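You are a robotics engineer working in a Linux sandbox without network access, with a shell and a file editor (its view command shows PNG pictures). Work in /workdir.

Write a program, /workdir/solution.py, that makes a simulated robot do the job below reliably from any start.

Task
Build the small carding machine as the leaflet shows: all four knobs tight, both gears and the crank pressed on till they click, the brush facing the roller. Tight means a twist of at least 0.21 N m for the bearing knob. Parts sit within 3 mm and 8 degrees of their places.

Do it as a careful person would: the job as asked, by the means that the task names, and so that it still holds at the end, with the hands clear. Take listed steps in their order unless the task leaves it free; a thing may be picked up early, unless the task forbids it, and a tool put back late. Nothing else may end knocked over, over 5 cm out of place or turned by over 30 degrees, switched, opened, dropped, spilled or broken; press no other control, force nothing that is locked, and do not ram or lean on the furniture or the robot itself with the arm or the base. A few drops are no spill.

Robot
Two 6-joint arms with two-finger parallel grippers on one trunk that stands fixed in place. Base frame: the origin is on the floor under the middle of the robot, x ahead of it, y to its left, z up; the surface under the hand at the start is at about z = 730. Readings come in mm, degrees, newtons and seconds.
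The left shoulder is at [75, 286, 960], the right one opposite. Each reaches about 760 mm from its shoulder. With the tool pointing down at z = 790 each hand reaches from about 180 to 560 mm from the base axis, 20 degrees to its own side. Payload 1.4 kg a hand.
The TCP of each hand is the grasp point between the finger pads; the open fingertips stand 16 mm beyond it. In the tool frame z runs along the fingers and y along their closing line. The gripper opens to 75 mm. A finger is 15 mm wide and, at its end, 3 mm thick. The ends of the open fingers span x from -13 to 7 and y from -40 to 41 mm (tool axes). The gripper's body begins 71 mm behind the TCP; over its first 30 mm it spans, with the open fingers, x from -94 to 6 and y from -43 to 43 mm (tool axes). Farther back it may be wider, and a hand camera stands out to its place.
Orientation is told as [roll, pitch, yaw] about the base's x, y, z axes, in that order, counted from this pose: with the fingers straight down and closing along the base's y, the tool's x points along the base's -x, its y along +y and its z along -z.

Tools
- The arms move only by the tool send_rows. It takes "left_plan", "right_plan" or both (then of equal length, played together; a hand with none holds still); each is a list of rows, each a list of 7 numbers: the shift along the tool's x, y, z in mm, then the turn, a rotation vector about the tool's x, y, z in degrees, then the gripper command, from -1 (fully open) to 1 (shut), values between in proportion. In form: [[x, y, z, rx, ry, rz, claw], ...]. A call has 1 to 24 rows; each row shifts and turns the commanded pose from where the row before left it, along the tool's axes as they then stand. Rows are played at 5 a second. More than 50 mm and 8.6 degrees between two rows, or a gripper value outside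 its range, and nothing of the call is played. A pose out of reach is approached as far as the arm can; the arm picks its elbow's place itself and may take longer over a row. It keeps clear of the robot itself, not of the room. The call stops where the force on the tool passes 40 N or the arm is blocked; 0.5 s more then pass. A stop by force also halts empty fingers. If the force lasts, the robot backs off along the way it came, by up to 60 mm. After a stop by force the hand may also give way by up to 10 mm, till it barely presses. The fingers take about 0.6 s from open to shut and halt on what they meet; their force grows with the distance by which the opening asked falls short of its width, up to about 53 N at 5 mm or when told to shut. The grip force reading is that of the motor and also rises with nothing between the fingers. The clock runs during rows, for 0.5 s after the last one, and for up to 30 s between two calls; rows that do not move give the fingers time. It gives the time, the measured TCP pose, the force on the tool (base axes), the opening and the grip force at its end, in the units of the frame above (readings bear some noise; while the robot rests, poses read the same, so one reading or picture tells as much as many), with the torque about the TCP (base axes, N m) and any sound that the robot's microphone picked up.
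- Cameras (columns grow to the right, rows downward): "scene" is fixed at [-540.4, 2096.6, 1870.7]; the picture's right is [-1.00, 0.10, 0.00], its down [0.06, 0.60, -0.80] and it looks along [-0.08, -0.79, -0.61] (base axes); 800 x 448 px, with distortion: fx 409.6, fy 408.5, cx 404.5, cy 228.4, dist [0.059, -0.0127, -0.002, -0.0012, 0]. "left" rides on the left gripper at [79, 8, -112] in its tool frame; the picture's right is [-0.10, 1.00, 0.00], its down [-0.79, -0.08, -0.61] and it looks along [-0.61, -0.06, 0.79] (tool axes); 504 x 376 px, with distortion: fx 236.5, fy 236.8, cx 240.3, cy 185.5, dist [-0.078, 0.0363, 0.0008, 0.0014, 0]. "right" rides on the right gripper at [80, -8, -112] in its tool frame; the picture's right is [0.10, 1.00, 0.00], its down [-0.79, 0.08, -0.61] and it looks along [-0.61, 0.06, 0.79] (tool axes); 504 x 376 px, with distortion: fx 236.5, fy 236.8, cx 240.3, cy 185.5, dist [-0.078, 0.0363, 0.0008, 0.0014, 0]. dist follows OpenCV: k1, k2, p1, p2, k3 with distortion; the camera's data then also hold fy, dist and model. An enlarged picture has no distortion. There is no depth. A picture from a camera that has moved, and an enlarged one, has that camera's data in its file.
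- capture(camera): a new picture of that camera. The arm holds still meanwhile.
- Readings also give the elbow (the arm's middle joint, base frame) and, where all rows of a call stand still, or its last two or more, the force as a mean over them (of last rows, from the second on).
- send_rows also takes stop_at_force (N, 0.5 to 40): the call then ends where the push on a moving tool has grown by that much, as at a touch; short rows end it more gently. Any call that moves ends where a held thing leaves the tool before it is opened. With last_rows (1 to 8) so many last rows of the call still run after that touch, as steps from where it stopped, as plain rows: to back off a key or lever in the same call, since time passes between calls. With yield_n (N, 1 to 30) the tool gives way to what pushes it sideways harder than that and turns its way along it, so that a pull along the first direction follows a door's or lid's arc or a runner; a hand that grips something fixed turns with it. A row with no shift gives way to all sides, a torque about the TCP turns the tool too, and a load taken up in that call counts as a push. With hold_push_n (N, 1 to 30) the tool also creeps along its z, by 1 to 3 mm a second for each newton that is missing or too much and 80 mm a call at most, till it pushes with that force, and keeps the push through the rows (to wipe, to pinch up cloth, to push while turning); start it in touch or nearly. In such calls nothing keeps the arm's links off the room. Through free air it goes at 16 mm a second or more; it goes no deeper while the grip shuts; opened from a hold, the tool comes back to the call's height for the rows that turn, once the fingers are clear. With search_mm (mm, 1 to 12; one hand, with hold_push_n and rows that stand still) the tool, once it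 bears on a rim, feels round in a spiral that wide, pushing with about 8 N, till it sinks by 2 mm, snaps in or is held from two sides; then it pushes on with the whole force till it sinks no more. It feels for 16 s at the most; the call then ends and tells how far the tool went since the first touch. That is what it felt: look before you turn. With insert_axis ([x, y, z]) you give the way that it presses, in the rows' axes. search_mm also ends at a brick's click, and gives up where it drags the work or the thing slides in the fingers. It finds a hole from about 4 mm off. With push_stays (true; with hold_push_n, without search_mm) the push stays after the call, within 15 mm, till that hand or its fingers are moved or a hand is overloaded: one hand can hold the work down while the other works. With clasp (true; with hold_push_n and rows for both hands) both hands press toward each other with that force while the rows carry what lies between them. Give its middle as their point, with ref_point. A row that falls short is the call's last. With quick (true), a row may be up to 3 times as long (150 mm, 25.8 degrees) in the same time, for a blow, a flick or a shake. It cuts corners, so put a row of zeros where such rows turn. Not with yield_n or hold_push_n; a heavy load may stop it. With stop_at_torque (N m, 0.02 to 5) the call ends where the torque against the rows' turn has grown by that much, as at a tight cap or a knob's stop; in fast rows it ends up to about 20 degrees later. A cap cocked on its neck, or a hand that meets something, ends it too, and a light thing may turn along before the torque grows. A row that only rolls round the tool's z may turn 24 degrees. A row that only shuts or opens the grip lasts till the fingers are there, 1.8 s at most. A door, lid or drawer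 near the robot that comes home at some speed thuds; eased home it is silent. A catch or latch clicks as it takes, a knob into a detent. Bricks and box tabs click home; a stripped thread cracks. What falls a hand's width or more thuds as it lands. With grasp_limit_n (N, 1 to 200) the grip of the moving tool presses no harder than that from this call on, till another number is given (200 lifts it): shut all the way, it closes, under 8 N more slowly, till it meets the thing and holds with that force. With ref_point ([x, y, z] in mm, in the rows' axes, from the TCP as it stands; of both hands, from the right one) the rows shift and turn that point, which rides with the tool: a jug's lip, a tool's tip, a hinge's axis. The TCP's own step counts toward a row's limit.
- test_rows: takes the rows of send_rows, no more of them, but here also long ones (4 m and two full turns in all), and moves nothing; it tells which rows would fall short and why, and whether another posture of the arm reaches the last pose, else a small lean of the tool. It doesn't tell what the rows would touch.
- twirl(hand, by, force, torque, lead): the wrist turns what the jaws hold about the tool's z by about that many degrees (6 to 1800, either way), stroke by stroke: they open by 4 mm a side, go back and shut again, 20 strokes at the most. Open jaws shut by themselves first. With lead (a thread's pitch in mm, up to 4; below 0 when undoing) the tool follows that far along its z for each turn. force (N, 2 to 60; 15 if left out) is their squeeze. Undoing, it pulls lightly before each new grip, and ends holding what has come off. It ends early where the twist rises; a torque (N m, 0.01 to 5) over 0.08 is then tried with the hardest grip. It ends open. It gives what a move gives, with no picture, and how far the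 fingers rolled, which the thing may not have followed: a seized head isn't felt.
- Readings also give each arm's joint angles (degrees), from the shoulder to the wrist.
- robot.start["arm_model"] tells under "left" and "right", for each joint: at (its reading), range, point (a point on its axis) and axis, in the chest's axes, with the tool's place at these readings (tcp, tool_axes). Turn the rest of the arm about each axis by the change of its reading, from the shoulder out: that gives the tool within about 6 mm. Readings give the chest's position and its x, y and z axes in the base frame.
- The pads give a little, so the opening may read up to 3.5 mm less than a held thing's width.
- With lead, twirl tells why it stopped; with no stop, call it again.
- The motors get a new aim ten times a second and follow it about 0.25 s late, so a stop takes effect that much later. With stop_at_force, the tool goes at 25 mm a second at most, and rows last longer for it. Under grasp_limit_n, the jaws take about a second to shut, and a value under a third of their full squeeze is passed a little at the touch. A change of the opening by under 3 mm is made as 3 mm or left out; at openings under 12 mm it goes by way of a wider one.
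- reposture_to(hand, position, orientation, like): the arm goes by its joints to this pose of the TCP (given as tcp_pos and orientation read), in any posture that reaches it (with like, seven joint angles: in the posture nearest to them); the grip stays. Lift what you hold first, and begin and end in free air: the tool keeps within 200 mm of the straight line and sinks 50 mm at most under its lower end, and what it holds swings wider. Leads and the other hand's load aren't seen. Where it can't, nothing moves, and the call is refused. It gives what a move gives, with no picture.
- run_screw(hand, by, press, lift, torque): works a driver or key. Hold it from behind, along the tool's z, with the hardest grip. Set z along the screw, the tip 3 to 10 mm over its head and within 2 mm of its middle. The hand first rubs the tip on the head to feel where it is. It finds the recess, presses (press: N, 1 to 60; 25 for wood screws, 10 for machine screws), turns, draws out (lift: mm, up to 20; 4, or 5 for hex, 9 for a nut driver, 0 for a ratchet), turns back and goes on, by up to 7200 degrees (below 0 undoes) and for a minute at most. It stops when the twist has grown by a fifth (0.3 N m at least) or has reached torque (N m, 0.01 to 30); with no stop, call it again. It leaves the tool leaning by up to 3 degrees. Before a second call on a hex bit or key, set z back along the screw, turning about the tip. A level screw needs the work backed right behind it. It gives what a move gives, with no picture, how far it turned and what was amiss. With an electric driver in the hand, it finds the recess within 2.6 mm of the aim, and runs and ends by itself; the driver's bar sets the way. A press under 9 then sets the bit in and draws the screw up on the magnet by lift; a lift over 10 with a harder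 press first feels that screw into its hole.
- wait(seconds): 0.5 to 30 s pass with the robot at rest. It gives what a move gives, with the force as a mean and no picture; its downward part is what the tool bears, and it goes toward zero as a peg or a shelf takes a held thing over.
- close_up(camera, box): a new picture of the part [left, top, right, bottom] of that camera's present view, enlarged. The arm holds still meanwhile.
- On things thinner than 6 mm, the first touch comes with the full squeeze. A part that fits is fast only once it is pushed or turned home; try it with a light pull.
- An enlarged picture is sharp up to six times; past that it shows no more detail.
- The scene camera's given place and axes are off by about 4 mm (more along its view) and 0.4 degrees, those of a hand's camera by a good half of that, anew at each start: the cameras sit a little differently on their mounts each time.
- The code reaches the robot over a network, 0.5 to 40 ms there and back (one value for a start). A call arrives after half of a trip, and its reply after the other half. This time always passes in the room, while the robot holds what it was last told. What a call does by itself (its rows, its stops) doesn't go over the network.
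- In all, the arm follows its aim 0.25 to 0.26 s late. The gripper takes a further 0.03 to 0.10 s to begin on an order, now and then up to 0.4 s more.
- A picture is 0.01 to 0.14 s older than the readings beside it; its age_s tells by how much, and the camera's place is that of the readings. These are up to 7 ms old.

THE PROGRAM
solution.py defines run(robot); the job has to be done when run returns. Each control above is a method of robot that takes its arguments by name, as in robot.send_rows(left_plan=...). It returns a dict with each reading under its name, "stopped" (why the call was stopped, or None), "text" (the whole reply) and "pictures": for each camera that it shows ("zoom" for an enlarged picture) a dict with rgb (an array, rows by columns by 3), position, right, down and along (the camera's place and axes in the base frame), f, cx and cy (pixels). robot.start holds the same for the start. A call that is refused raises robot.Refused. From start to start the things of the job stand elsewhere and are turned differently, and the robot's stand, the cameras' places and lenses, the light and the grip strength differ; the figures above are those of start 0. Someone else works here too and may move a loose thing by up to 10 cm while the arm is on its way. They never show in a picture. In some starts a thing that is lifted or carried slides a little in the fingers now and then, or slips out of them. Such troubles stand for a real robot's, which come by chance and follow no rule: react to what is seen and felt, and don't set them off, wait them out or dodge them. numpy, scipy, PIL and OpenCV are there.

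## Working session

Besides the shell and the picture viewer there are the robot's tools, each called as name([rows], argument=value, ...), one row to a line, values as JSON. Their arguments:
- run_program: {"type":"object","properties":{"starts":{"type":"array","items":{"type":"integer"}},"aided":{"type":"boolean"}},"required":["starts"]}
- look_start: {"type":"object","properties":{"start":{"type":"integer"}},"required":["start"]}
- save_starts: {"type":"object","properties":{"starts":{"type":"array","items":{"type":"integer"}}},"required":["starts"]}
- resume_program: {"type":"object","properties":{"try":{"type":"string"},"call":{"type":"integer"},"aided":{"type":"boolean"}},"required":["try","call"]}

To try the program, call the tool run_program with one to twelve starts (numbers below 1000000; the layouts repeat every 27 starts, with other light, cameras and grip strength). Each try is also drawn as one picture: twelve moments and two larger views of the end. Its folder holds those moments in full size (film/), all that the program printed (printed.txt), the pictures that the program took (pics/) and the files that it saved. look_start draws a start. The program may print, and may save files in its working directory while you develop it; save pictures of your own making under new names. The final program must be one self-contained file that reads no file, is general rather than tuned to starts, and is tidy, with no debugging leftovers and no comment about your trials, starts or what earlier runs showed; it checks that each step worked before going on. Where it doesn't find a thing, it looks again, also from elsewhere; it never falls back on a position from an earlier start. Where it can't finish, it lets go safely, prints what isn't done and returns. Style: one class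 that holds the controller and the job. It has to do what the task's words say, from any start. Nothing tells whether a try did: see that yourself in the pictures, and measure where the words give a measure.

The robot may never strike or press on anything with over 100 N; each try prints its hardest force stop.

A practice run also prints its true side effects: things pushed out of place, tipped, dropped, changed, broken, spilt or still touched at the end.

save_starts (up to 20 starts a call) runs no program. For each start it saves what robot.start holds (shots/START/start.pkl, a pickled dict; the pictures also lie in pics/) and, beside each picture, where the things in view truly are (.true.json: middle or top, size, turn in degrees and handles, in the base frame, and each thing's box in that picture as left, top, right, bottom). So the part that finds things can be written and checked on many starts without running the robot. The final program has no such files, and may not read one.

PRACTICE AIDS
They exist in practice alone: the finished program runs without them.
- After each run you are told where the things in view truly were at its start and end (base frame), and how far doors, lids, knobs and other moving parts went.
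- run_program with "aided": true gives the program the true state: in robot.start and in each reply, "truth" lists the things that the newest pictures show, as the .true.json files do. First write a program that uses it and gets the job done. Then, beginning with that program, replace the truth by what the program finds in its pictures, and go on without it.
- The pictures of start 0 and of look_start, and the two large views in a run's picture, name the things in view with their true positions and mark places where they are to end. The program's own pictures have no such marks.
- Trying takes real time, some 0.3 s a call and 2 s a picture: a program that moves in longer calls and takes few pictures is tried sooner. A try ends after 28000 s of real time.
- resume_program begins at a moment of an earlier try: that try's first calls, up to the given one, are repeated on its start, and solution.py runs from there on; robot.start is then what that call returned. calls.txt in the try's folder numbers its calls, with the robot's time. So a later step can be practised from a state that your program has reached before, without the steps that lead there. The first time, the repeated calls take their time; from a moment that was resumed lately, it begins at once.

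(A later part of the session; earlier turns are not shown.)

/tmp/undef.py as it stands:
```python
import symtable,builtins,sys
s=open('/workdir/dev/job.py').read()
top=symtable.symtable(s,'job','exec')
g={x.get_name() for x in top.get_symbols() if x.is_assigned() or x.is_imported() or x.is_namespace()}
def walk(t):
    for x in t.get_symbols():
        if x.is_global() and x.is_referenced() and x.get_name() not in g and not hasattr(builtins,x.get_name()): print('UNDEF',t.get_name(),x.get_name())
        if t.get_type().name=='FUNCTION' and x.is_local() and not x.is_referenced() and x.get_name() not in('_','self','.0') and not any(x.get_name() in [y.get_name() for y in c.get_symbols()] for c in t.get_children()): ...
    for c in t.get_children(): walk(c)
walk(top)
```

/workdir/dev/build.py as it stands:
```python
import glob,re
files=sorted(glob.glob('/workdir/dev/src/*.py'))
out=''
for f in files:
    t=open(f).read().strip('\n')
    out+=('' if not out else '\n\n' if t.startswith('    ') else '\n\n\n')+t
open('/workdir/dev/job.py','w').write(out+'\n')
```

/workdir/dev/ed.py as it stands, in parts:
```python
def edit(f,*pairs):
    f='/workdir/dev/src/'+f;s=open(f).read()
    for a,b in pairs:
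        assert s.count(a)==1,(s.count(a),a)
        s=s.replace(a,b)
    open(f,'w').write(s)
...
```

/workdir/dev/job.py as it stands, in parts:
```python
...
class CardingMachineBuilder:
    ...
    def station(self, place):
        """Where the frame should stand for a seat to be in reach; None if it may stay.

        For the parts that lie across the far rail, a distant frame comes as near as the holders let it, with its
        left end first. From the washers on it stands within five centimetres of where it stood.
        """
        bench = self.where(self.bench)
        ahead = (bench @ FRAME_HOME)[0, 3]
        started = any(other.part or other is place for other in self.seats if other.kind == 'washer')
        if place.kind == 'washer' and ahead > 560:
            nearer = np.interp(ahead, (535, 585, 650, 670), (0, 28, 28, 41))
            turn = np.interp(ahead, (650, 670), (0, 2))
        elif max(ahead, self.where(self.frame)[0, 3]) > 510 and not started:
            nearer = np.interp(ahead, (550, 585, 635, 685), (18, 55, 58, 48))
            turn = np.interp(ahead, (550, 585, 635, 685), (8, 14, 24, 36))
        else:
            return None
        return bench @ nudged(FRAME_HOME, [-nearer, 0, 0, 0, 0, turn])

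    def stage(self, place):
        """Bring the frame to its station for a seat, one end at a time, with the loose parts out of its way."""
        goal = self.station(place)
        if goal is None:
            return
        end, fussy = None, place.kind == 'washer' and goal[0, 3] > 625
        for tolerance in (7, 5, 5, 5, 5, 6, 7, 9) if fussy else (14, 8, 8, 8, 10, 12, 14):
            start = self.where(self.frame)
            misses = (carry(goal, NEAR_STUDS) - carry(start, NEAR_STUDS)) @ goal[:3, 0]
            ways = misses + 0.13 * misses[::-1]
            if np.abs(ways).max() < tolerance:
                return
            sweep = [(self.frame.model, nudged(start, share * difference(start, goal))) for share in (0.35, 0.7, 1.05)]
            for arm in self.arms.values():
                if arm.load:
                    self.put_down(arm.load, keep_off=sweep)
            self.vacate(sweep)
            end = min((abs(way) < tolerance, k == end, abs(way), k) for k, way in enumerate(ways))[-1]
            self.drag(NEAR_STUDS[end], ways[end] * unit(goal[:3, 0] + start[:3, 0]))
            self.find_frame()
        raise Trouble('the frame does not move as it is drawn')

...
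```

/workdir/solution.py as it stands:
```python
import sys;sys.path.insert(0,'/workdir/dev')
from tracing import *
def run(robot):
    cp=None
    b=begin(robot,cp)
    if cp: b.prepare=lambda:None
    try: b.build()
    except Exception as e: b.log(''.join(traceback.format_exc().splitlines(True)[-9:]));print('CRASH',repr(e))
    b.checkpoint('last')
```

```bash
cd /workdir/dev; export PYTHONPATH=/workdir/dev:$PYTHONPATH; cat > /tmp/e1.py <<'E'
from ed import *
edit('i_udrag.py',("np.interp(ahead, (650, 670), (0, 2))","np.interp(ahead, (650, 670), (0, 1))"),
('''one end at a time, with the loose parts out of its way."""''','''one end at a time, with the loose parts out of its way.

        Where it stays at the very end of the arms' reach, it has to stand more exactly.
        """'''),
("end, fussy = None,","end, exact = None,"),("9) if fussy else","9) if exact else"))
E
python3 /tmp/e1.py; python3 build.py; awk 'length>120' job.py; python3 /tmp/undef.py | grep UNDEF; cd ..; cp dev/job.py solution.py; cp dev/job.py dev/job_B.py; diff dev/final_A.py solution.py | grep '^[<>]' | sed -n 30,140p; python3 -c "import solution"
```

```text
>     def end_costs(self, thing, place, grace=0):
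<             each = self.seat_costs(hand, thing, place, grips.tool, grips.width)
>             each = self.seat_costs(hand, thing, place, grips.tool, grips.width, grace)
<         """Pass a part to the other hand in the given grip, if there is a place where the hands can meet for that."""
>         """Pass a part to the other hand in the given grip. Gives False if the hands have no place to meet for that."""
>         return bool(options)
<         grips, ends = GRIPS[thing.kind], self.end_costs(thing, place)
<         if all(np.isinf(costs).all() for costs in ends.values()):
>         grips = GRIPS[thing.kind]
>         for grace in (0, 5):
>             ends = self.end_costs(thing, place, grace)
>             least = min(costs.min() for costs in ends.values())
>             if least < 20:
>                 break
>         if np.isinf(least):
<         for _ in range(8):
>         for count in range(10):
<             costs = self.seat_costs(hand, thing, place, turned, np.full(len(turned), self.arms[hand].width), 2)
>             costs = self.seat_costs(hand, thing, place, turned, np.full(len(turned), self.arms[hand].width), grace + 2)
<             if holds:
<                 self.hand_over(thing, holds[1])
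<             else:
>             if not holds or not self.hand_over(thing, holds[1]) and count % 5 == 4:
<         self.travel(hand, self.joints_for(hand, tool(place.entry + place.hover))[0])
<         hands = self.post_watcher(thing, np.r_[spots(), carry(self.where(thing), place.spots)], way)
<         self.watch(thing, hands)
>         for _ in range(3):
>             held = thing.local
>             self.travel(hand, self.joints_for(hand, tool(place.entry + place.hover))[0])
>             hands = self.post_watcher(thing, np.r_[spots(), carry(self.where(thing), place.spots)], way)
>             self.watch(thing, hands)
>             if length(difference(held, thing.local)[3:]) < 14:
>                 break
<     def bearings(self, hand, face, force, run=0.0, moving=()):
>     def bearings(self, hand, face, force, grace, run=0.0, moving=()):
<         costs = np.maximum(self.hold_costs(hand, near, widths, 7 * way, ()),
<                            self.hold_costs(hand, shifted(near, -(run + 3) * way), widths, 10 * way, moving))
>         costs = np.maximum(self.hold_costs(hand, near, widths, 7 * way, (), grace),
>                            self.hold_costs(hand, shifted(near, -(run + 3) * way), widths, 10 * way, moving, grace))
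<         options = []
<         for hand in SIDE:
<             pushes = self.bearings(OTHER[hand], hub, PUSHES[0], run, [thing])
<             for down, push in itertools.product(self.bearings(hand, top, HOLD_DOWN), pushes):
<                 true, seeming = (self.arms_gap(a[0][None], a[1], *b)[0] for a, b in zip(down.shapes, push.shapes))
<                 if true > 28:
<                     options.append((down.cost + push.cost + max(25 - seeming, 0) / 2, down, push))
<         if not options:
<             raise Trouble('there is no room for both hands to press')
<         return min(options, key=lambda option: option[0])[1:]
>         for grace in (0, 2, 4):
>             options = []
>             for hand in SIDE:
>                 pushes = self.bearings(OTHER[hand], hub, PUSHES[0], grace, run, [thing])
>                 for down, push in itertools.product(self.bearings(hand, top, HOLD_DOWN, grace), pushes):
>                     true, seeming = (self.arms_gap(a[0][None], a[1], *b)[0] for a, b in zip(down.shapes, push.shapes))
>                     if true > 28:
>                         options.append((down.cost + push.cost + max(25 - seeming, 0) / 2, down, push))
>             if options:
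>                 return min(options, key=lambda option: option[0])[1:]
>         raise Trouble('there is no room for both hands to press')
<         """The poses to command for a hand to push on a face, with one force for each row."""
>         """The poses to command for a hand to push on a face, with one force for each row, as far as it can."""
>         efforts *= min(1, MOST_EFFORT / np.abs(efforts).max())
<                 if self.clicked:
<                     return
<             raise Trouble(f'the {place.name} does not click')
>                 if self.clicked or self.reading['stopped']:
>                     break
>             if not self.clicked:
>                 raise Trouble(f'the {place.name} does not click')
<             nearer = np.interp(ahead, (535, 585, 650, 670), (0, 28, 28, 43))
<             turn = np.interp(ahead, (650, 670), (0, -11)) if place.home[1, 3] < 0 else 0
>             nearer = np.interp(ahead, (535, 585, 650, 670), (0, 28, 28, 41))
>             turn = np.interp(ahead, (650, 670), (0, 1))
<         """Bring the frame to its station for a seat, one end at a time, with the loose parts out of its way."""
>         """Bring the frame to its station for a seat, one end at a time, with the loose parts out of its way.
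> 
>         Where it stays at the very end of the arms' reach, it has to stand more exactly.
>         """
<         end = None
<         for tolerance in (14, 8, 8, 8, 10, 12, 14):
>         end, exact = None, place.kind == 'washer' and goal[0, 3] > 625
>         for tolerance in (7, 5, 5, 5, 5, 6, 7, 9) if exact else (14, 8, 8, 8, 10, 12, 14):
```

run_program(starts=[180,170,171,172,173,174,175,176,177,178,179,181])

```text
start 180: the program ran to its end; ended at 2641 s after 1834 calls; force stops 0; side effects: none; picture: runs/071_start180/film.png
truly, at the start (base frame, mm): feed chute middle [527.0, 253.0, 749.0], turned 17.0 degrees; bearing block middle [595.0, 478.0, 747.0], turned 0.0 degrees; bearing cap middle [595.0, -238.0, 746.0], turned 0.0 degrees; brass washer middle [460.0, -20.0, 749.0], turned -90.0 degrees; bearing block middle [547.0, 535.0, 747.0], turned 179.0 degrees; bearing cap middle [551.0, -333.0, 744.0], turned 12.0 degrees; brass washer middle [460.0, -70.0, 749.0], turned -90.0 degrees; brass washer middle [460.0, -120.0, 749.0], turned -90.0 degrees; large carding roller middle [667.0, 377.0, 798.0], turned -90.0 degrees; small carding roller middle [674.0, -143.0, 768.0], turned -90.0 degrees; packer brush middle [486.0, 77.0, 758.0], turned -31.0 degrees; batt pick middle [535.0, 125.0, 793.0], turned -90.0 degrees; bearing knob middle [562.0, 45.0, 752.0], turned 61.0 degrees; bearing knob middle [448.0, 372.0, 755.0], turned -30.0 degrees; bearing knob middle [413.0, 218.0, 746.0], turned 19.0 degrees; bearing knob middle [417.0, -229.0, 746.0], turned 119.0 degrees
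truly, at the end (base frame, mm): feed chute middle [636.0, 237.0, 797.0], turned -86.0 degrees; bearing block middle [603.0, 113.0, 813.0], turned -86.0 degrees; bearing cap middle [603.0, 113.0, 828.0], turned 94.0 degrees; brass washer middle [597.0, 221.0, 837.0], turned 154.0 degrees; brass washer middle [676.0, 226.0, 837.0], turned -67.0 degrees; bearing block middle [684.0, 118.0, 813.0], turned 94.0 degrees; bearing cap middle [685.0, 118.0, 828.0], turned 94.0 degrees; brass washer middle [692.0, 11.0, 837.0], turned -66.0 degrees; brass washer middle [612.0, 6.0, 837.0], turned -26.0 degrees; large carding roller middle [635.0, 75.0, 821.0], turned -86.0 degrees; small carding roller middle [636.0, 156.0, 821.0], turned 94.0 degrees; packer brush middle [652.0, -2.0, 813.0], turned -87.0 degrees; batt pick middle [674.0, 291.0, 815.0], turned -55.0 degrees; bearing knob middle [612.0, 5.0, 855.0], turned 176.0 degrees; bearing knob middle [676.0, 226.0, 855.0], turned -34.0 degrees; bearing knob middle [597.0, 221.0, 855.0], turned -58.0 degrees
The carding machine is built.

start 170: the program ran to its end; ended at 2576 s after 1711 calls; force stops 0; side effects: none; picture: runs/071_start170/film.png
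truly, at the start (base frame, mm): feed chute middle [485.0, 75.0, 749.0], turned -90.0 degrees; bearing block middle [545.0, 328.0, 747.0], turned 0.0 degrees; bearing cap middle [545.0, -388.0, 746.0], turned 0.0 degrees; brass washer middle [410.0, -120.0, 749.0], turned -90.0 degrees; brass washer middle [410.0, -170.0, 749.0], turned -90.0 degrees; bearing block middle [625.0, 401.0, 747.0], turned -160.0 degrees; bearing cap middle [545.0, -436.0, 746.0], turned 0.0 degrees; brass washer middle [410.0, -220.0, 749.0], turned -90.0 degrees; brass washer middle [410.0, -270.0, 749.0], turned -90.0 degrees; large carding roller middle [617.0, 227.0, 798.0], turned -90.0 degrees; small carding roller middle [624.0, -293.0, 768.0], turned -90.0 degrees; packer brush middle [543.0, -115.0, 758.0], turned 14.0 degrees; batt pick middle [485.0, -25.0, 793.0], turned -90.0 degrees; bearing knob middle [513.0, 273.0, 755.0], turned 83.0 degrees; bearing knob middle [428.0, 244.0, 755.0], turned -142.0 degrees; bearing knob middle [379.0, 171.0, 755.0], turned 145.0 degrees
truly, at the end (base frame, mm): feed chute middle [597.0, 90.0, 797.0], turned -87.0 degrees; bearing block middle [646.0, -28.0, 813.0], turned -86.0 degrees; bearing cap middle [566.0, -34.0, 828.0], turned 94.0 degrees; brass washer middle [559.0, 73.0, 837.0], turned -127.0 degrees; brass washer middle [638.0, 78.0, 837.0], turned -107.0 degrees; bearing block middle [566.0, -34.0, 813.0], turned 94.0 degrees; bearing cap middle [646.0, -28.0, 828.0], turned 95.0 degrees; brass washer middle [654.0, -137.0, 837.0], turned -133.0 degrees; brass washer middle [574.0, -143.0, 837.0], turned 73.0 degrees; large carding roller middle [597.0, -73.0, 821.0], turned -86.0 degrees; small carding roller middle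 [597.0, 9.0, 821.0], turned 94.0 degrees; packer brush middle [615.0, -150.0, 813.0], turned -85.0 degrees; batt pick middle [635.0, 143.0, 815.0], turned -56.0 degrees; bearing knob middle [574.0, -143.0, 855.0], turned 18.0 degrees; bearing knob middle [558.0, 73.0, 855.0], turned 135.0 degrees; bearing knob middle [654.0, -137.0, 855.0], turned 83.0 degrees
near right knob: the knob is not where it was
crank: the crank is stuck
crank: the crank is stuck
The carding machine is built.

start 171: the program ran to its end; ended at 1751 s after 1170 calls; force stops 0; side effects: none; picture: runs/071_start171/film.png
truly, at the start (base frame, mm): feed chute middle [335.0, 125.0, 749.0], turned -90.0 degrees; bearing block middle [395.0, 378.0, 747.0], turned 0.0 degrees; bearing cap middle [395.0, -338.0, 746.0], turned 0.0 degrees; brass washer middle [260.0, -70.0, 749.0], turned -90.0 degrees; brass washer middle [260.0, -120.0, 749.0], turned -90.0 degrees; bearing block middle [394.0, 467.0, 746.0], turned 22.0 degrees; bearing cap middle [459.0, -379.0, 746.0], turned -175.0 degrees; brass washer middle [260.0, -170.0, 749.0], turned -90.0 degrees; brass washer middle [260.0, -220.0, 749.0], turned -90.0 degrees; large carding roller middle [467.0, 278.0, 798.0], turned -90.0 degrees; small carding roller middle [474.0, -242.0, 768.0], turned -90.0 degrees; packer brush middle [367.0, -139.0, 756.0], turned 16.0 degrees; batt pick middle [335.0, 25.0, 793.0], turned -90.0 degrees; bearing knob middle [242.0, 234.0, 755.0], turned -116.0 degrees; bearing knob middle [233.0, 182.0, 755.0], turned 117.0 degrees; bearing knob middle [370.0, -25.0, 755.0], turned -81.0 degrees
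truly, at the end (base frame, mm): feed chute middle [485.0, 128.0, 797.0], turned -90.0 degrees; bearing block middle [445.0, 5.0, 813.0], turned -90.0 degrees; bearing cap middle [445.0, 5.0, 828.0], turned 90.0 degrees; brass washer middle [525.0, 113.0, 837.0], turned -91.0 degrees; brass washer middle [445.0, 113.0, 837.0], turned -104.0 degrees; bearing block middle [525.0, 5.0, 813.0], turned -90.0 degrees; bearing cap middle [525.0, 5.0, 828.0], turned -90.0 degrees; brass washer middle [525.0, -102.0, 837.0], turned -111.0 degrees; brass washer middle [446.0, -103.0, 837.0], turned 150.0 degrees; large carding roller middle [472.0, -35.0, 821.0], turned -91.0 degrees; small carding roller middle [479.0, 45.0, 821.0], turned -90.0 degrees; packer brush middle [485.0, -113.0, 813.0], turned -90.0 degrees; batt pick middle [527.0, 178.0, 815.0], turned -60.0 degrees; bearing knob middle [445.0, -103.0, 855.0], turned 168.0 degrees; bearing knob middle [525.0, -103.0, 855.0], turned 31.0 degrees; bearing knob middle [445.0, 113.0, 855.0], turned -109.0 degrees
The carding machine is built.

start 172: the program ran to its end; ended at 2058 s after 1376 calls; force stops 0; side effects: none; picture: runs/071_start172/film.png
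truly, at the start (base frame, mm): feed chute middle [294.0, 83.0, 749.0], turned -137.0 degrees; bearing block middle [395.0, 328.0, 747.0], turned 0.0 degrees; bearing cap middle [395.0, -388.0, 746.0], turned 0.0 degrees; brass washer middle [260.0, -120.0, 749.0], turned -90.0 degrees; brass washer middle [260.0, -170.0, 749.0], turned -90.0 degrees; bearing block middle [463.0, 397.0, 747.0], turned -167.0 degrees; bearing cap middle [401.0, -478.0, 745.0], turned -166.0 degrees; brass washer middle [260.0, -220.0, 749.0], turned -90.0 degrees; brass washer middle [260.0, -270.0, 749.0], turned -90.0 degrees; large carding roller middle [467.0, 227.0, 798.0], turned -90.0 degrees; small carding roller middle [474.0, -293.0, 768.0], turned -90.0 degrees; packer brush middle [390.0, -102.0, 758.0], turned -2.0 degrees; batt pick middle [335.0, -25.0, 793.0], turned -90.0 degrees; bearing knob middle [215.0, 200.0, 746.0], turned 84.0 degrees; bearing knob middle [265.0, 191.0, 755.0], turned 81.0 degrees; bearing knob middle [400.0, -154.0, 755.0], turned 178.0 degrees
truly, at the end (base frame, mm): feed chute middle [485.0, 77.0, 797.0], turned -90.0 degrees; bearing block middle [445.0, -46.0, 813.0], turned -90.0 degrees; bearing cap middle [445.0, -46.0, 828.0], turned 90.0 degrees; brass washer middle [525.0, 62.0, 837.0], turned -90.0 degrees; brass washer middle [446.0, 63.0, 837.0], turned -89.0 degrees; bearing block middle [525.0, -46.0, 813.0], turned -90.0 degrees; bearing cap middle [526.0, -45.0, 828.0], turned -90.0 degrees; brass washer middle [526.0, -153.0, 837.0], turned -110.0 degrees; brass washer middle [446.0, -154.0, 837.0], turned 150.0 degrees; large carding roller middle [473.0, -86.0, 821.0], turned -90.0 degrees; small carding roller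 middle [480.0, -5.0, 821.0], turned -90.0 degrees; packer brush middle [485.0, -164.0, 813.0], turned -89.0 degrees; batt pick middle [527.0, 126.0, 815.0], turned -60.0 degrees; bearing knob middle [445.0, 63.0, 855.0], turned -176.0 degrees; bearing knob middle [525.0, -153.0, 855.0], turned -6.0 degrees; bearing knob middle [445.0, -153.0, 855.0], turned 119.0 degrees
far block: stopped in row 5 (left hand): the held thing left the tool
near block: the block is not where it was
near block: stopped in row 6 (left hand): the held thing left the tool
near block: the block is not where it was
The carding machine is built.

start 173: the program ran to its end; ended at 1869 s after 1271 calls; force stops 0; side effects: none; picture: runs/071_start173/film.png
truly, at the start (base frame, mm): feed chute middle [335.0, 75.0, 749.0], turned -90.0 degrees; bearing block middle [395.0, 328.0, 747.0], turned 0.0 degrees; bearing cap middle [395.0, -388.0, 746.0], turned 0.0 degrees; brass washer middle [260.0, -120.0, 749.0], turned -90.0 degrees; brass washer middle [260.0, -170.0, 749.0], turned -90.0 degrees; bearing block middle [395.0, 376.0, 747.0], turned 0.0 degrees; bearing cap middle [418.0, -428.0, 746.0], turned -4.0 degrees; brass washer middle [260.0, -220.0, 749.0], turned -90.0 degrees; brass washer middle [260.0, -270.0, 749.0], turned -90.0 degrees; large carding roller middle [467.0, 227.0, 798.0], turned -90.0 degrees; small carding roller middle [474.0, -293.0, 768.0], turned -90.0 degrees; packer brush middle [336.0, -145.0, 773.0], turned 89.0 degrees; batt pick middle [335.0, -25.0, 793.0], turned -90.0 degrees; bearing knob middle [217.0, 115.0, 746.0], turned -77.0 degrees; bearing knob middle [265.0, 251.0, 755.0], turned -97.0 degrees; bearing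 knob middle [364.0, 188.0, 755.0], turned 150.0 degrees
truly, at the end (base frame, mm): feed chute middle [486.0, 77.0, 797.0], turned -90.0 degrees; bearing block middle [526.0, -46.0, 813.0], turned -90.0 degrees; bearing cap middle [526.0, -46.0, 828.0], turned 90.0 degrees; brass washer middle [526.0, 62.0, 837.0], turned -90.0 degrees; brass washer middle [447.0, 62.0, 837.0], turned -91.0 degrees; bearing block middle [446.0, -45.0, 813.0], turned -90.0 degrees; bearing cap middle [446.0, -45.0, 828.0], turned 90.0 degrees; brass washer middle [525.0, -153.0, 837.0], turned -147.0 degrees; brass washer middle [446.0, -153.0, 837.0], turned 150.0 degrees; large carding roller middle [474.0, -86.0, 821.0], turned -91.0 degrees; small carding roller middle [480.0, -5.0, 821.0], turned -91.0 degrees; packer brush middle [485.0, -164.0, 813.0], turned -90.0 degrees; batt pick middle [528.0, 126.0, 815.0], turned -60.0 degrees; bearing knob middle [525.0, -154.0, 855.0], turned -145.0 degrees; bearing knob middle [526.0, 62.0, 855.0], turned -60.0 degrees; bearing knob middle [446.0, 63.0, 855.0], turned 171.0 degrees
The carding machine is built.

start 174: the program ran to its end; ended at 2137 s after 1432 calls; force stops 0; side effects: none; picture: runs/071_start174/film.png
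truly, at the start (base frame, mm): feed chute middle [303.0, 212.0, 749.0], turned -44.0 degrees; bearing block middle [445.0, 478.0, 747.0], turned 0.0 degrees; bearing cap middle [445.0, -238.0, 746.0], turned 0.0 degrees; brass washer middle [310.0, 30.0, 749.0], turned -90.0 degrees; brass washer middle [310.0, -20.0, 749.0], turned -90.0 degrees; bearing block middle [445.0, 526.0, 747.0], turned 0.0 degrees; bearing cap middle [489.0, -337.0, 744.0], turned -28.0 degrees; brass washer middle [310.0, -70.0, 749.0], turned -90.0 degrees; brass washer middle [310.0, -120.0, 749.0], turned -90.0 degrees; large carding roller middle [517.0, 378.0, 798.0], turned -90.0 degrees; small carding roller middle [524.0, -142.0, 768.0], turned -90.0 degrees; packer brush middle [389.0, 66.0, 763.0], turned 140.0 degrees; batt pick middle [385.0, 125.0, 793.0], turned -90.0 degrees; bearing knob middle [280.0, 427.0, 755.0], turned -65.0 degrees; bearing knob middle [333.0, 440.0, 755.0], turned 15.0 degrees; bearing knob middle [449.0, 277.0, 755.0], turned -39.0 degrees
truly, at the end (base frame, mm): feed chute middle [510.0, 230.0, 797.0], turned 96.0 degrees; bearing block middle [562.0, 111.0, 813.0], turned -84.0 degrees; bearing cap middle [482.0, 103.0, 828.0], turned 96.0 degrees; brass washer middle [472.0, 211.0, 837.0], turned 104.0 degrees; brass washer middle [551.0, 219.0, 837.0], turned -85.0 degrees; bearing block middle [483.0, 103.0, 813.0], turned -84.0 degrees; bearing cap middle [562.0, 111.0, 828.0], turned 96.0 degrees; brass washer middle [494.0, -4.0, 837.0], turned -106.0 degrees; brass washer middle [573.0, 4.0, 837.0], turned -97.0 degrees; large carding roller middle [514.0, 66.0, 821.0], turned -84.0 degrees; small carding roller middle [512.0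, 147.0, 821.0], turned 96.0 degrees; packer brush middle [534.0, -11.0, 813.0], turned -84.0 degrees; batt pick middle [546.0, 283.0, 815.0], turned -84.0 degrees; bearing knob middle [493.0, -4.0, 855.0], turned 135.0 degrees; bearing knob middle [573.0, 4.0, 855.0], turned -1.0 degrees; bearing knob middle [551.0, 219.0, 855.0], turned -156.0 degrees
small roller: stopped in row 24 (right hand): the arm was blocked
large gear: the large gear does not click
The carding machine is built.

start 175: the program ran to its end; ended at 2217 s after 1477 calls; force stops 0; side effects: none; picture: runs/071_start175/film.png
truly, at the start (base frame, mm): feed chute middle [435.0, 175.0, 749.0], turned -90.0 degrees; bearing block middle [495.0, 428.0, 747.0], turned 0.0 degrees; bearing cap middle [534.0, -262.0, 746.0], turned 5.0 degrees; brass washer middle [360.0, -20.0, 749.0], turned -90.0 degrees; brass washer middle [360.0, -70.0, 749.0], turned -90.0 degrees; bearing block middle [495.0, 476.0, 747.0], turned 0.0 degrees; bearing cap middle [544.0, -347.0, 746.0], turned 1.0 degrees; brass washer middle [360.0, -120.0, 749.0], turned -90.0 degrees; brass washer middle [360.0, -170.0, 749.0], turned -90.0 degrees; large carding roller middle [567.0, 327.0, 798.0], turned -90.0 degrees; small carding roller middle [574.0, -193.0, 768.0], turned -90.0 degrees; packer brush middle [449.0, 6.0, 763.0], turned 126.0 degrees; batt pick middle [435.0, 75.0, 793.0], turned -90.0 degrees; bearing knob middle [498.0, -93.0, 755.0], turned 91.0 degrees; bearing knob middle [379.0, 296.0, 755.0], turned -139.0 degrees; bearing knob middle [474.0, -163.0, 755.0], turned 177.0 degrees
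truly, at the end (base frame, mm): feed chute middle [555.0, 188.0, 797.0], turned 90.0 degrees; bearing block middle [516.0, 65.0, 813.0], turned -90.0 degrees; bearing cap middle [596.0, 65.0, 828.0], turned 90.0 degrees; brass washer middle [596.0, 174.0, 837.0], turned 151.0 degrees; brass washer middle [516.0, 173.0, 837.0], turned 103.0 degrees; bearing block middle [597.0, 65.0, 813.0], turned -90.0 degrees; bearing cap middle [516.0, 65.0, 828.0], turned 90.0 degrees; brass washer middle [597.0, -42.0, 837.0], turned -110.0 degrees; brass washer middle [517.0, -42.0, 837.0], turned -89.0 degrees; large carding roller middle [544.0, 24.0, 821.0], turned -90.0 degrees; small carding roller middle [550.0, 106.0, 821.0], turned 90.0 degrees; packer brush middle [557.0, -53.0, 813.0], turned -89.0 degrees; batt pick middle [597.0, 237.0, 815.0], turned -62.0 degrees; bearing knob middle [597.0, -42.0, 855.0], turned 25.0 degrees; bearing knob middle [516.0, 173.0, 855.0], turned 41.0 degrees; bearing knob middle [517.0, -43.0, 855.0], turned -151.0 degrees
The carding machine is built.

start 176: the program ran to its end; ended at 2036 s after 1357 calls; force stops 0; side effects: none; picture: runs/071_start176/film.png
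truly, at the start (base frame, mm): feed chute middle [352.0, 242.0, 749.0], turned 149.0 degrees; bearing block middle [445.0, 478.0, 747.0], turned 0.0 degrees; bearing cap middle [554.0, -221.0, 746.0], turned -3.0 degrees; brass washer middle [310.0, 30.0, 749.0], turned -90.0 degrees; brass washer middle [310.0, -20.0, 749.0], turned -90.0 degrees; bearing block middle [499.0, 570.0, 746.0], turned 158.0 degrees; bearing cap middle [371.0, -292.0, 746.0], turned -3.0 degrees; brass washer middle [310.0, -70.0, 749.0], turned -90.0 degrees; brass washer middle [310.0, -120.0, 749.0], turned -90.0 degrees; large carding roller middle [517.0, 378.0, 798.0], turned -90.0 degrees; small carding roller middle [524.0, -142.0, 768.0], turned -90.0 degrees; packer brush middle [437.0, -17.0, 766.0], turned 88.0 degrees; batt pick middle [385.0, 125.0, 793.0], turned -90.0 degrees; bearing knob middle [305.0, 424.0, 755.0], turned 24.0 degrees; bearing knob middle [362.0, 66.0, 755.0], turned 104.0 degrees; bearing knob middle [453.0, 36.0, 755.0], turned 5.0 degrees
truly, at the end (base frame, mm): feed chute middle [508.0, 229.0, 797.0], turned 96.0 degrees; bearing block middle [480.0, 102.0, 813.0], turned -84.0 degrees; bearing cap middle [560.0, 110.0, 828.0], turned 96.0 degrees; brass washer middle [549.0, 218.0, 837.0], turned -85.0 degrees; brass washer middle [468.0, 209.0, 837.0], turned 137.0 degrees; bearing block middle [560.0, 110.0, 813.0], turned 96.0 degrees; bearing cap middle [480.0, 102.0, 828.0], turned 96.0 degrees; brass washer middle [571.0, 4.0, 837.0], turned -105.0 degrees; brass washer middle [492.0, -4.0, 837.0], turned -69.0 degrees; large carding roller middle [512.0, 65.0, 821.0], turned -84.0 degrees; small carding roller middle [510.0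, 146.0, 821.0], turned 96.0 degrees; packer brush middle [533.0, -11.0, 813.0], turned -84.0 degrees; batt pick middle [543.0, 282.0, 815.0], turned -54.0 degrees; bearing knob middle [469.0, 210.0, 855.0], turned -89.0 degrees; bearing knob middle [548.0, 218.0, 855.0], turned 80.0 degrees; bearing knob middle [571.0, 3.0, 855.0], turned 35.0 degrees
The carding machine is built.

start 177: the program ran to its end; ended at 2017 s after 1348 calls; force stops 0; side effects: none; picture: runs/071_start177/film.png
truly, at the start (base frame, mm): feed chute middle [385.0, 75.0, 749.0], turned -90.0 degrees; bearing block middle [445.0, 328.0, 747.0], turned 0.0 degrees; bearing cap middle [445.0, -388.0, 746.0], turned 0.0 degrees; brass washer middle [310.0, -120.0, 749.0], turned -90.0 degrees; brass washer middle [310.0, -170.0, 749.0], turned -90.0 degrees; bearing block middle [445.0, 376.0, 747.0], turned 0.0 degrees; bearing cap middle [480.0, -490.0, 739.0], turned 2.0 degrees; brass washer middle [310.0, -220.0, 749.0], turned -90.0 degrees; brass washer middle [310.0, -270.0, 749.0], turned -90.0 degrees; large carding roller middle [517.0, 227.0, 798.0], turned -90.0 degrees; small carding roller middle [524.0, -293.0, 768.0], turned -90.0 degrees; packer brush middle [337.0, -40.0, 756.0], turned 178.0 degrees; batt pick middle [385.0, -25.0, 793.0], turned -90.0 degrees; bearing knob middle [304.0, 150.0, 755.0], turned -156.0 degrees; bearing knob middle [276.0, 243.0, 755.0], turned -128.0 degrees; bearing knob middle [445.0, -169.0, 755.0], turned 157.0 degrees
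truly, at the end (base frame, mm): feed chute middle [503.0, 80.0, 797.0], turned -83.0 degrees; bearing block middle [478.0, -47.0, 813.0], turned -83.0 degrees; bearing cap middle [557.0, -37.0, 828.0], turned 97.0 degrees; brass washer middle [544.0, 69.0, 837.0], turned -96.0 degrees; brass washer middle [466.0, 60.0, 837.0], turned -97.0 degrees; bearing block middle [558.0, -37.0, 813.0], turned -83.0 degrees; bearing cap middle [478.0, -47.0, 828.0], turned 97.0 degrees; brass washer middle [570.0, -144.0, 837.0], turned -102.0 degrees; brass washer middle [492.0, -154.0, 837.0], turned 130.0 degrees; large carding roller middle [510.0, -84.0, 821.0], turned -83.0 degrees; small carding roller middle [507.0, -3.0, 821.0], turned -83.0 degrees; packer brush middle [533.0, -160.0, 813.0], turned -84.0 degrees; batt pick middle [538.0, 134.0, 815.0], turned -68.0 degrees; bearing knob middle [544.0, 70.0, 855.0], turned -100.0 degrees; bearing knob middle [465.0, 60.0, 855.0], turned 106.0 degrees; bearing knob middle [571.0, -144.0, 855.0], turned 141.0 degrees
crank: the left arm was stopped on its way
The carding machine is built.

start 178: the program ran to its end; ended at 2255 s after 1485 calls; force stops 0; side effects: none; picture: runs/071_start178/film.png
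truly, at the start (base frame, mm): feed chute middle [335.0, 75.0, 749.0], turned -90.0 degrees; bearing block middle [395.0, 328.0, 747.0], turned 0.0 degrees; bearing cap middle [395.0, -388.0, 746.0], turned 0.0 degrees; brass washer middle [260.0, -120.0, 749.0], turned -90.0 degrees; brass washer middle [260.0, -170.0, 749.0], turned -90.0 degrees; bearing block middle [371.0, 424.0, 744.0], turned -171.0 degrees; bearing cap middle [395.0, -436.0, 746.0], turned 0.0 degrees; brass washer middle [260.0, -220.0, 749.0], turned -90.0 degrees; brass washer middle [260.0, -270.0, 749.0], turned -90.0 degrees; large carding roller middle [467.0, 227.0, 798.0], turned -90.0 degrees; small carding roller middle [474.0, -293.0, 768.0], turned -90.0 degrees; packer brush middle [386.0, -120.0, 758.0], turned 70.0 degrees; batt pick middle [335.0, -25.0, 793.0], turned -90.0 degrees; bearing knob middle [410.0, -70.0, 752.0], turned -17.0 degrees; bearing knob middle [247.0, 274.0, 755.0], turned -115.0 degrees; bearing knob middle [214.0, 180.0, 746.0], turned -106.0 degrees
truly, at the end (base frame, mm): feed chute middle [487.0, 78.0, 797.0], turned -90.0 degrees; bearing block middle [526.0, -46.0, 813.0], turned -90.0 degrees; bearing cap middle [447.0, -45.0, 828.0], turned 90.0 degrees; brass washer middle [527.0, 63.0, 837.0], turned -91.0 degrees; brass washer middle [447.0, 63.0, 837.0], turned -91.0 degrees; bearing block middle [446.0, -46.0, 813.0], turned 90.0 degrees; bearing cap middle [527.0, -46.0, 828.0], turned 90.0 degrees; brass washer middle [447.0, -153.0, 837.0], turned 153.0 degrees; brass washer middle [526.0, -153.0, 837.0], turned -89.0 degrees; large carding roller middle [474.0, -86.0, 821.0], turned -90.0 degrees; small carding roller middle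 [480.0, -5.0, 821.0], turned -90.0 degrees; packer brush middle [486.0, -163.0, 813.0], turned -90.0 degrees; batt pick middle [528.0, 127.0, 815.0], turned -74.0 degrees; bearing knob middle [446.0, -153.0, 855.0], turned -65.0 degrees; bearing knob middle [526.0, -153.0, 855.0], turned 146.0 degrees; bearing knob middle [526.0, 63.0, 855.0], turned 136.0 degrees
large gear: the large gear does not click
large gear: the large gear does not click
large gear: the large gear does not click
large gear: the large gear does not click
The carding machine is built.

start 179: the program ran to its end; ended at 2054 s after 1373 calls; force stops 0; side effects: none; picture: runs/071_start179/film.png
truly, at the start (base frame, mm): feed chute middle [414.0, 220.0, 749.0], turned -52.0 degrees; bearing block middle [534.0, 583.0, 739.0], turned 176.0 degrees; bearing cap middle [494.0, -334.0, 739.0], turned 0.0 degrees; brass washer middle [310.0, 30.0, 749.0], turned -90.0 degrees; brass washer middle [310.0, -20.0, 749.0], turned -90.0 degrees; bearing block middle [445.0, 526.0, 747.0], turned 0.0 degrees; bearing cap middle [439.0, -210.0, 746.0], turned -5.0 degrees; brass washer middle [310.0, -70.0, 749.0], turned -90.0 degrees; brass washer middle [310.0, -120.0, 749.0], turned -90.0 degrees; large carding roller middle [517.0, 378.0, 798.0], turned -90.0 degrees; small carding roller middle [524.0, -142.0, 768.0], turned -90.0 degrees; packer brush middle [421.0, -43.0, 756.0], turned -53.0 degrees; batt pick middle [385.0, 125.0, 793.0], turned -90.0 degrees; bearing knob middle [306.0, 180.0, 755.0], turned 42.0 degrees; bearing knob middle [449.0, 107.0, 755.0], turned -148.0 degrees; bearing knob middle [373.0, 67.0, 755.0], turned 88.0 degrees
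truly, at the end (base frame, mm): feed chute middle [501.0, 230.0, 797.0], turned -83.0 degrees; bearing block middle [477.0, 103.0, 813.0], turned 97.0 degrees; bearing cap middle [477.0, 104.0, 828.0], turned 97.0 degrees; brass washer middle [544.0, 221.0, 837.0], turned -83.0 degrees; brass washer middle [463.0, 210.0, 837.0], turned -42.0 degrees; bearing block middle [557.0, 113.0, 813.0], turned -83.0 degrees; bearing cap middle [557.0, 113.0, 828.0], turned 97.0 degrees; brass washer middle [570.0, 6.0, 837.0], turned -94.0 degrees; brass washer middle [491.0, -4.0, 837.0], turned -86.0 degrees; large carding roller middle [510.0, 67.0, 821.0], turned -83.0 degrees; small carding roller middle [506.0, 148.0, 821.0], turned 97.0 degrees; packer brush middle [532.0, -9.0, 813.0], turned -84.0 degrees; batt pick middle [537.0, 284.0, 815.0], turned -23.0 degrees; bearing knob middle [491.0, -4.0, 855.0], turned -65.0 degrees; bearing knob middle [543.0, 221.0, 855.0], turned -106.0 degrees; bearing knob middle [570.0, 6.0, 855.0], turned 20.0 degrees
The carding machine is built.

start 181: the program ran to its end; ended at 2125 s after 1402 calls; force stops 0; side effects: none; picture: runs/071_start181/film.png
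truly, at the start (base frame, mm): feed chute middle [435.0, 275.0, 749.0], turned -90.0 degrees; bearing block middle [495.0, 528.0, 747.0], turned 0.0 degrees; bearing cap middle [495.0, -188.0, 746.0], turned 0.0 degrees; brass washer middle [360.0, 80.0, 749.0], turned -90.0 degrees; brass washer middle [360.0, 30.0, 749.0], turned -90.0 degrees; bearing block middle [586.0, 571.0, 747.0], turned 2.0 degrees; bearing cap middle [577.0, -250.0, 746.0], turned 170.0 degrees; brass washer middle [360.0, -20.0, 749.0], turned -90.0 degrees; brass washer middle [360.0, -70.0, 749.0], turned -90.0 degrees; large carding roller middle [567.0, 427.0, 798.0], turned -90.0 degrees; small carding roller middle [574.0, -93.0, 768.0], turned -90.0 degrees; packer brush middle [436.0, 102.0, 756.0], turned 86.0 degrees; batt pick middle [435.0, 175.0, 793.0], turned -90.0 degrees; bearing knob middle [383.0, 458.0, 755.0], turned -79.0 degrees; bearing knob middle [475.0, 180.0, 755.0], turned -10.0 degrees; bearing knob middle [474.0, -26.0, 755.0], turned 45.0 degrees
truly, at the end (base frame, mm): feed chute middle [553.0, 290.0, 797.0], turned 91.0 degrees; bearing block middle [514.0, 167.0, 813.0], turned -90.0 degrees; bearing cap middle [595.0, 167.0, 828.0], turned 90.0 degrees; brass washer middle [594.0, 276.0, 837.0], turned -130.0 degrees; brass washer middle [514.0, 276.0, 837.0], turned 132.0 degrees; bearing block middle [595.0, 167.0, 813.0], turned -90.0 degrees; bearing cap middle [515.0, 167.0, 828.0], turned -89.0 degrees; brass washer middle [596.0, 60.0, 837.0], turned -116.0 degrees; brass washer middle [516.0, 60.0, 837.0], turned -130.0 degrees; large carding roller middle [542.0, 126.0, 821.0], turned -89.0 degrees; small carding roller middle [548.0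, 207.0, 821.0], turned 91.0 degrees; packer brush middle [556.0, 49.0, 813.0], turned -90.0 degrees; batt pick middle [594.0, 340.0, 815.0], turned -74.0 degrees; bearing knob middle [596.0, 60.0, 855.0], turned -114.0 degrees; bearing knob middle [593.0, 276.0, 855.0], turned -7.0 degrees; bearing knob middle [513.0, 275.0, 855.0], turned 33.0 degrees
The carding machine is built.
```

```bash
cd /workdir; cp solution.py dev/final_B.py; ls runs/071_start178 runs/071_start178/film; ls runs/071_start178/pics | tail -6; tail -3 runs/071_start178/calls.txt | cut -c1-300; cat runs/071_start178/printed.txt; cat /tmp/sh.py; cat dev/t40.py | head -50; grep -n "clicked" dev/src/*.py
```

```text
runs/071_start178:
calls.txt
film
film.png
pics
printed.txt
solution.py

runs/071_start178/film:
00_0s.png
01_79s.png
02_133s.png
03_204s.png
04_322s.png
05_493s.png
06_800s.png
07_995s.png
08_1233s.png
09_1516s.png
10_1864s.png
11_2255s.png
996_zoom.json
996_zoom.png
998_zoom.json
998_zoom.png
999_zoom.json
999_zoom.png
1483 2242.7 s close_up
1484 2252.4 s send_rows
1485 2255.0 s send_rows
large gear: the large gear does not click
large gear: the large gear does not click
large gear: the large gear does not click
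large gear: the large gear does not click
The carding machine is built.
import cv2,sys,numpy as np,glob
d=glob.glob('/workdir/runs/'+sys.argv[1])[-1]
ims=[]
for n in sys.argv[2:]:
    im=cv2.resize(cv2.imread(glob.glob(f'{d}/pics/{int(n):03d}_*.png')[0]),(400,298));cv2.putText(im,n,(5,20),0,0.7,(0,255,255),2);ims.append(im)
while len(ims)%4: ims.append(ims[0]*0)
cv2.imwrite('/workdir/pics/sheet.png',np.vstack([np.hstack(ims[i:i+4]) for i in range(0,len(ims),4)]))
"""offline: rebuild views of a self-contained run from its pictures"""
from t24 import *
def adopt(b,start):
    st=pickle.load(open(f'/workdir/shots/{start}/start.pkl','rb'));keep=b.reading;b.reading=st
    for h in SIDE:
        a=b.arms[h];a.lens=st['pictures'][h];a.mount=inverse(b.read_pose(h))@b.picture_pose(a.lens)
        idx=np.arange(len(b.cov))[a.slot][MOUNT];a.errors=a.errors.copy();a.errors[MOUNT]=0;b.cov[idx]=0;b.cov[:,idx]=0;b.cov[idx,idx]=ARM_DOUBT[MOUNT]**2
    b.reading=keep
def pic(run,n):
    f='/workdir/runs/%s/pics/%03d_zoom'%(run,n);d=json.load(open(f+'.json'));d['rgb']=np.array(Image.open(f+'.png').convert('RGB'));return d
def place_arm(b,hand,p,width=None):
    T=b.picture_pose(p)@inverse(b.arms[hand].mount);rd=dict(b.reading)
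    rd[hand+'_tcp_pos']=T[:3,3];rd[hand+'_orientation']=Rotation.from_matrix(T[:3,:3]@DOWN.T).as_euler('xyz',degrees=True)
    rd[hand+'_joint angles']=np.insert(backward(hand,T)[0],2,0)
    if width: rd[hand+'_width']=width
    b.take_reading(rd)
def views(b,run,**ns):
    ps={h:pic(run,n) for h,n in ns.items()}
    for h,p in ps.items(): place_arm(b,h,p)
    return [b.prepare_view(h,p) for h,p in ps.items()]
if __name__=='__main__':
    run='068_start163';b=off('063_start109/cp_near_right_knob.pkl');adopt(b,163)
    b.balance('left',pic(run,1));b.balance('right',pic(run,2))
    place=b.seats[14];knob=[t for t in b.named('knob') if not any(t is s.part for s in b.seats)][0]
    print(place.name,f1(b.where(knob)[:3,3]))
    b.loosen(b.frame,[2,2,0,0,0,.5])
    for kw in (dict(left=833,right=834),dict(left=838,right=839)):
        vs=views(b,run,**kw);b.absorb(vs);print('frame',b.frame.support)
    vs=[]
    for n in (898,900):
        v=views(b,run,right=n);b.absorb(v);vs.append(b.keep(v[0]))
    print(b.find(knob,vs),f1(b.where(knob)[:3,3]),f1(b.where(knob)[:3,2]),knob.support)
    for n in (904,906):
        v=views(b,run,right=n);b.reading['right_width']=38;b.loosen(knob,[1,1,.5,1,1,1]);b.absorb(v);print(n,knob.support)
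    b.believe(knob,'right',inverse(b.where('right'))@b.where(knob),[.1]*6);b.loosen(knob,[0.5, 0.4, 0.5, 0.8, 1, 0.8],10*Z);b.arms['right'].load=knob;b.arms['right'].width=28
    b.reading['right_width']=27
    print('local',f1(knob.local[:3,3]),f1(knob.local[:3,2]))
    save(b,'/tmp/k163.pkl')
dev/src/d_state.py:36:        self.clicked = False
dev/src/d_state.py:182:        self.clicked |= 'snap' in reply.get('heard', '')
dev/src/i_tpress.py:74:                if self.clicked or self.reading['stopped']:
dev/src/i_tpress.py:76:            if not self.clicked:
dev/src/j_job.py:37:        self.clicked, self.used_grips = False, []
dev/src/j_job.py:66:        if place.axle is not None and not self.clicked:
```

```bash
cd /workdir; cat > /tmp/ends.py <<'E'
import cv2,sys,numpy as np,glob,os
ims=[]
for s in sys.argv[2:]:
    fs=sorted(glob.glob(f'/workdir/runs/{sys.argv[1]}_start{s}/pics/*_zoom.png'),key=lambda f:int(os.path.basename(f).split('_')[0]))
    for f in fs[-2:]:
        im=cv2.resize(cv2.imread(f),(480,358));cv2.putText(im,f'{s}',(5,24),0,0.8,(0,255,255),2);ims.append(im)
while len(ims)%4: ims.append(ims[0]*0)
cv2.imwrite('/workdir/pics/ends_%s.png'%sys.argv[2],np.vstack([np.hstack(ims[i:i+4]) for i in range(0,len(ims),4)]))
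E
python3 /tmp/ends.py 071 170 171 172 173 174 175; python3 /tmp/ends.py 071 176 177 178 179 180 181
```

```text
(no output)
```

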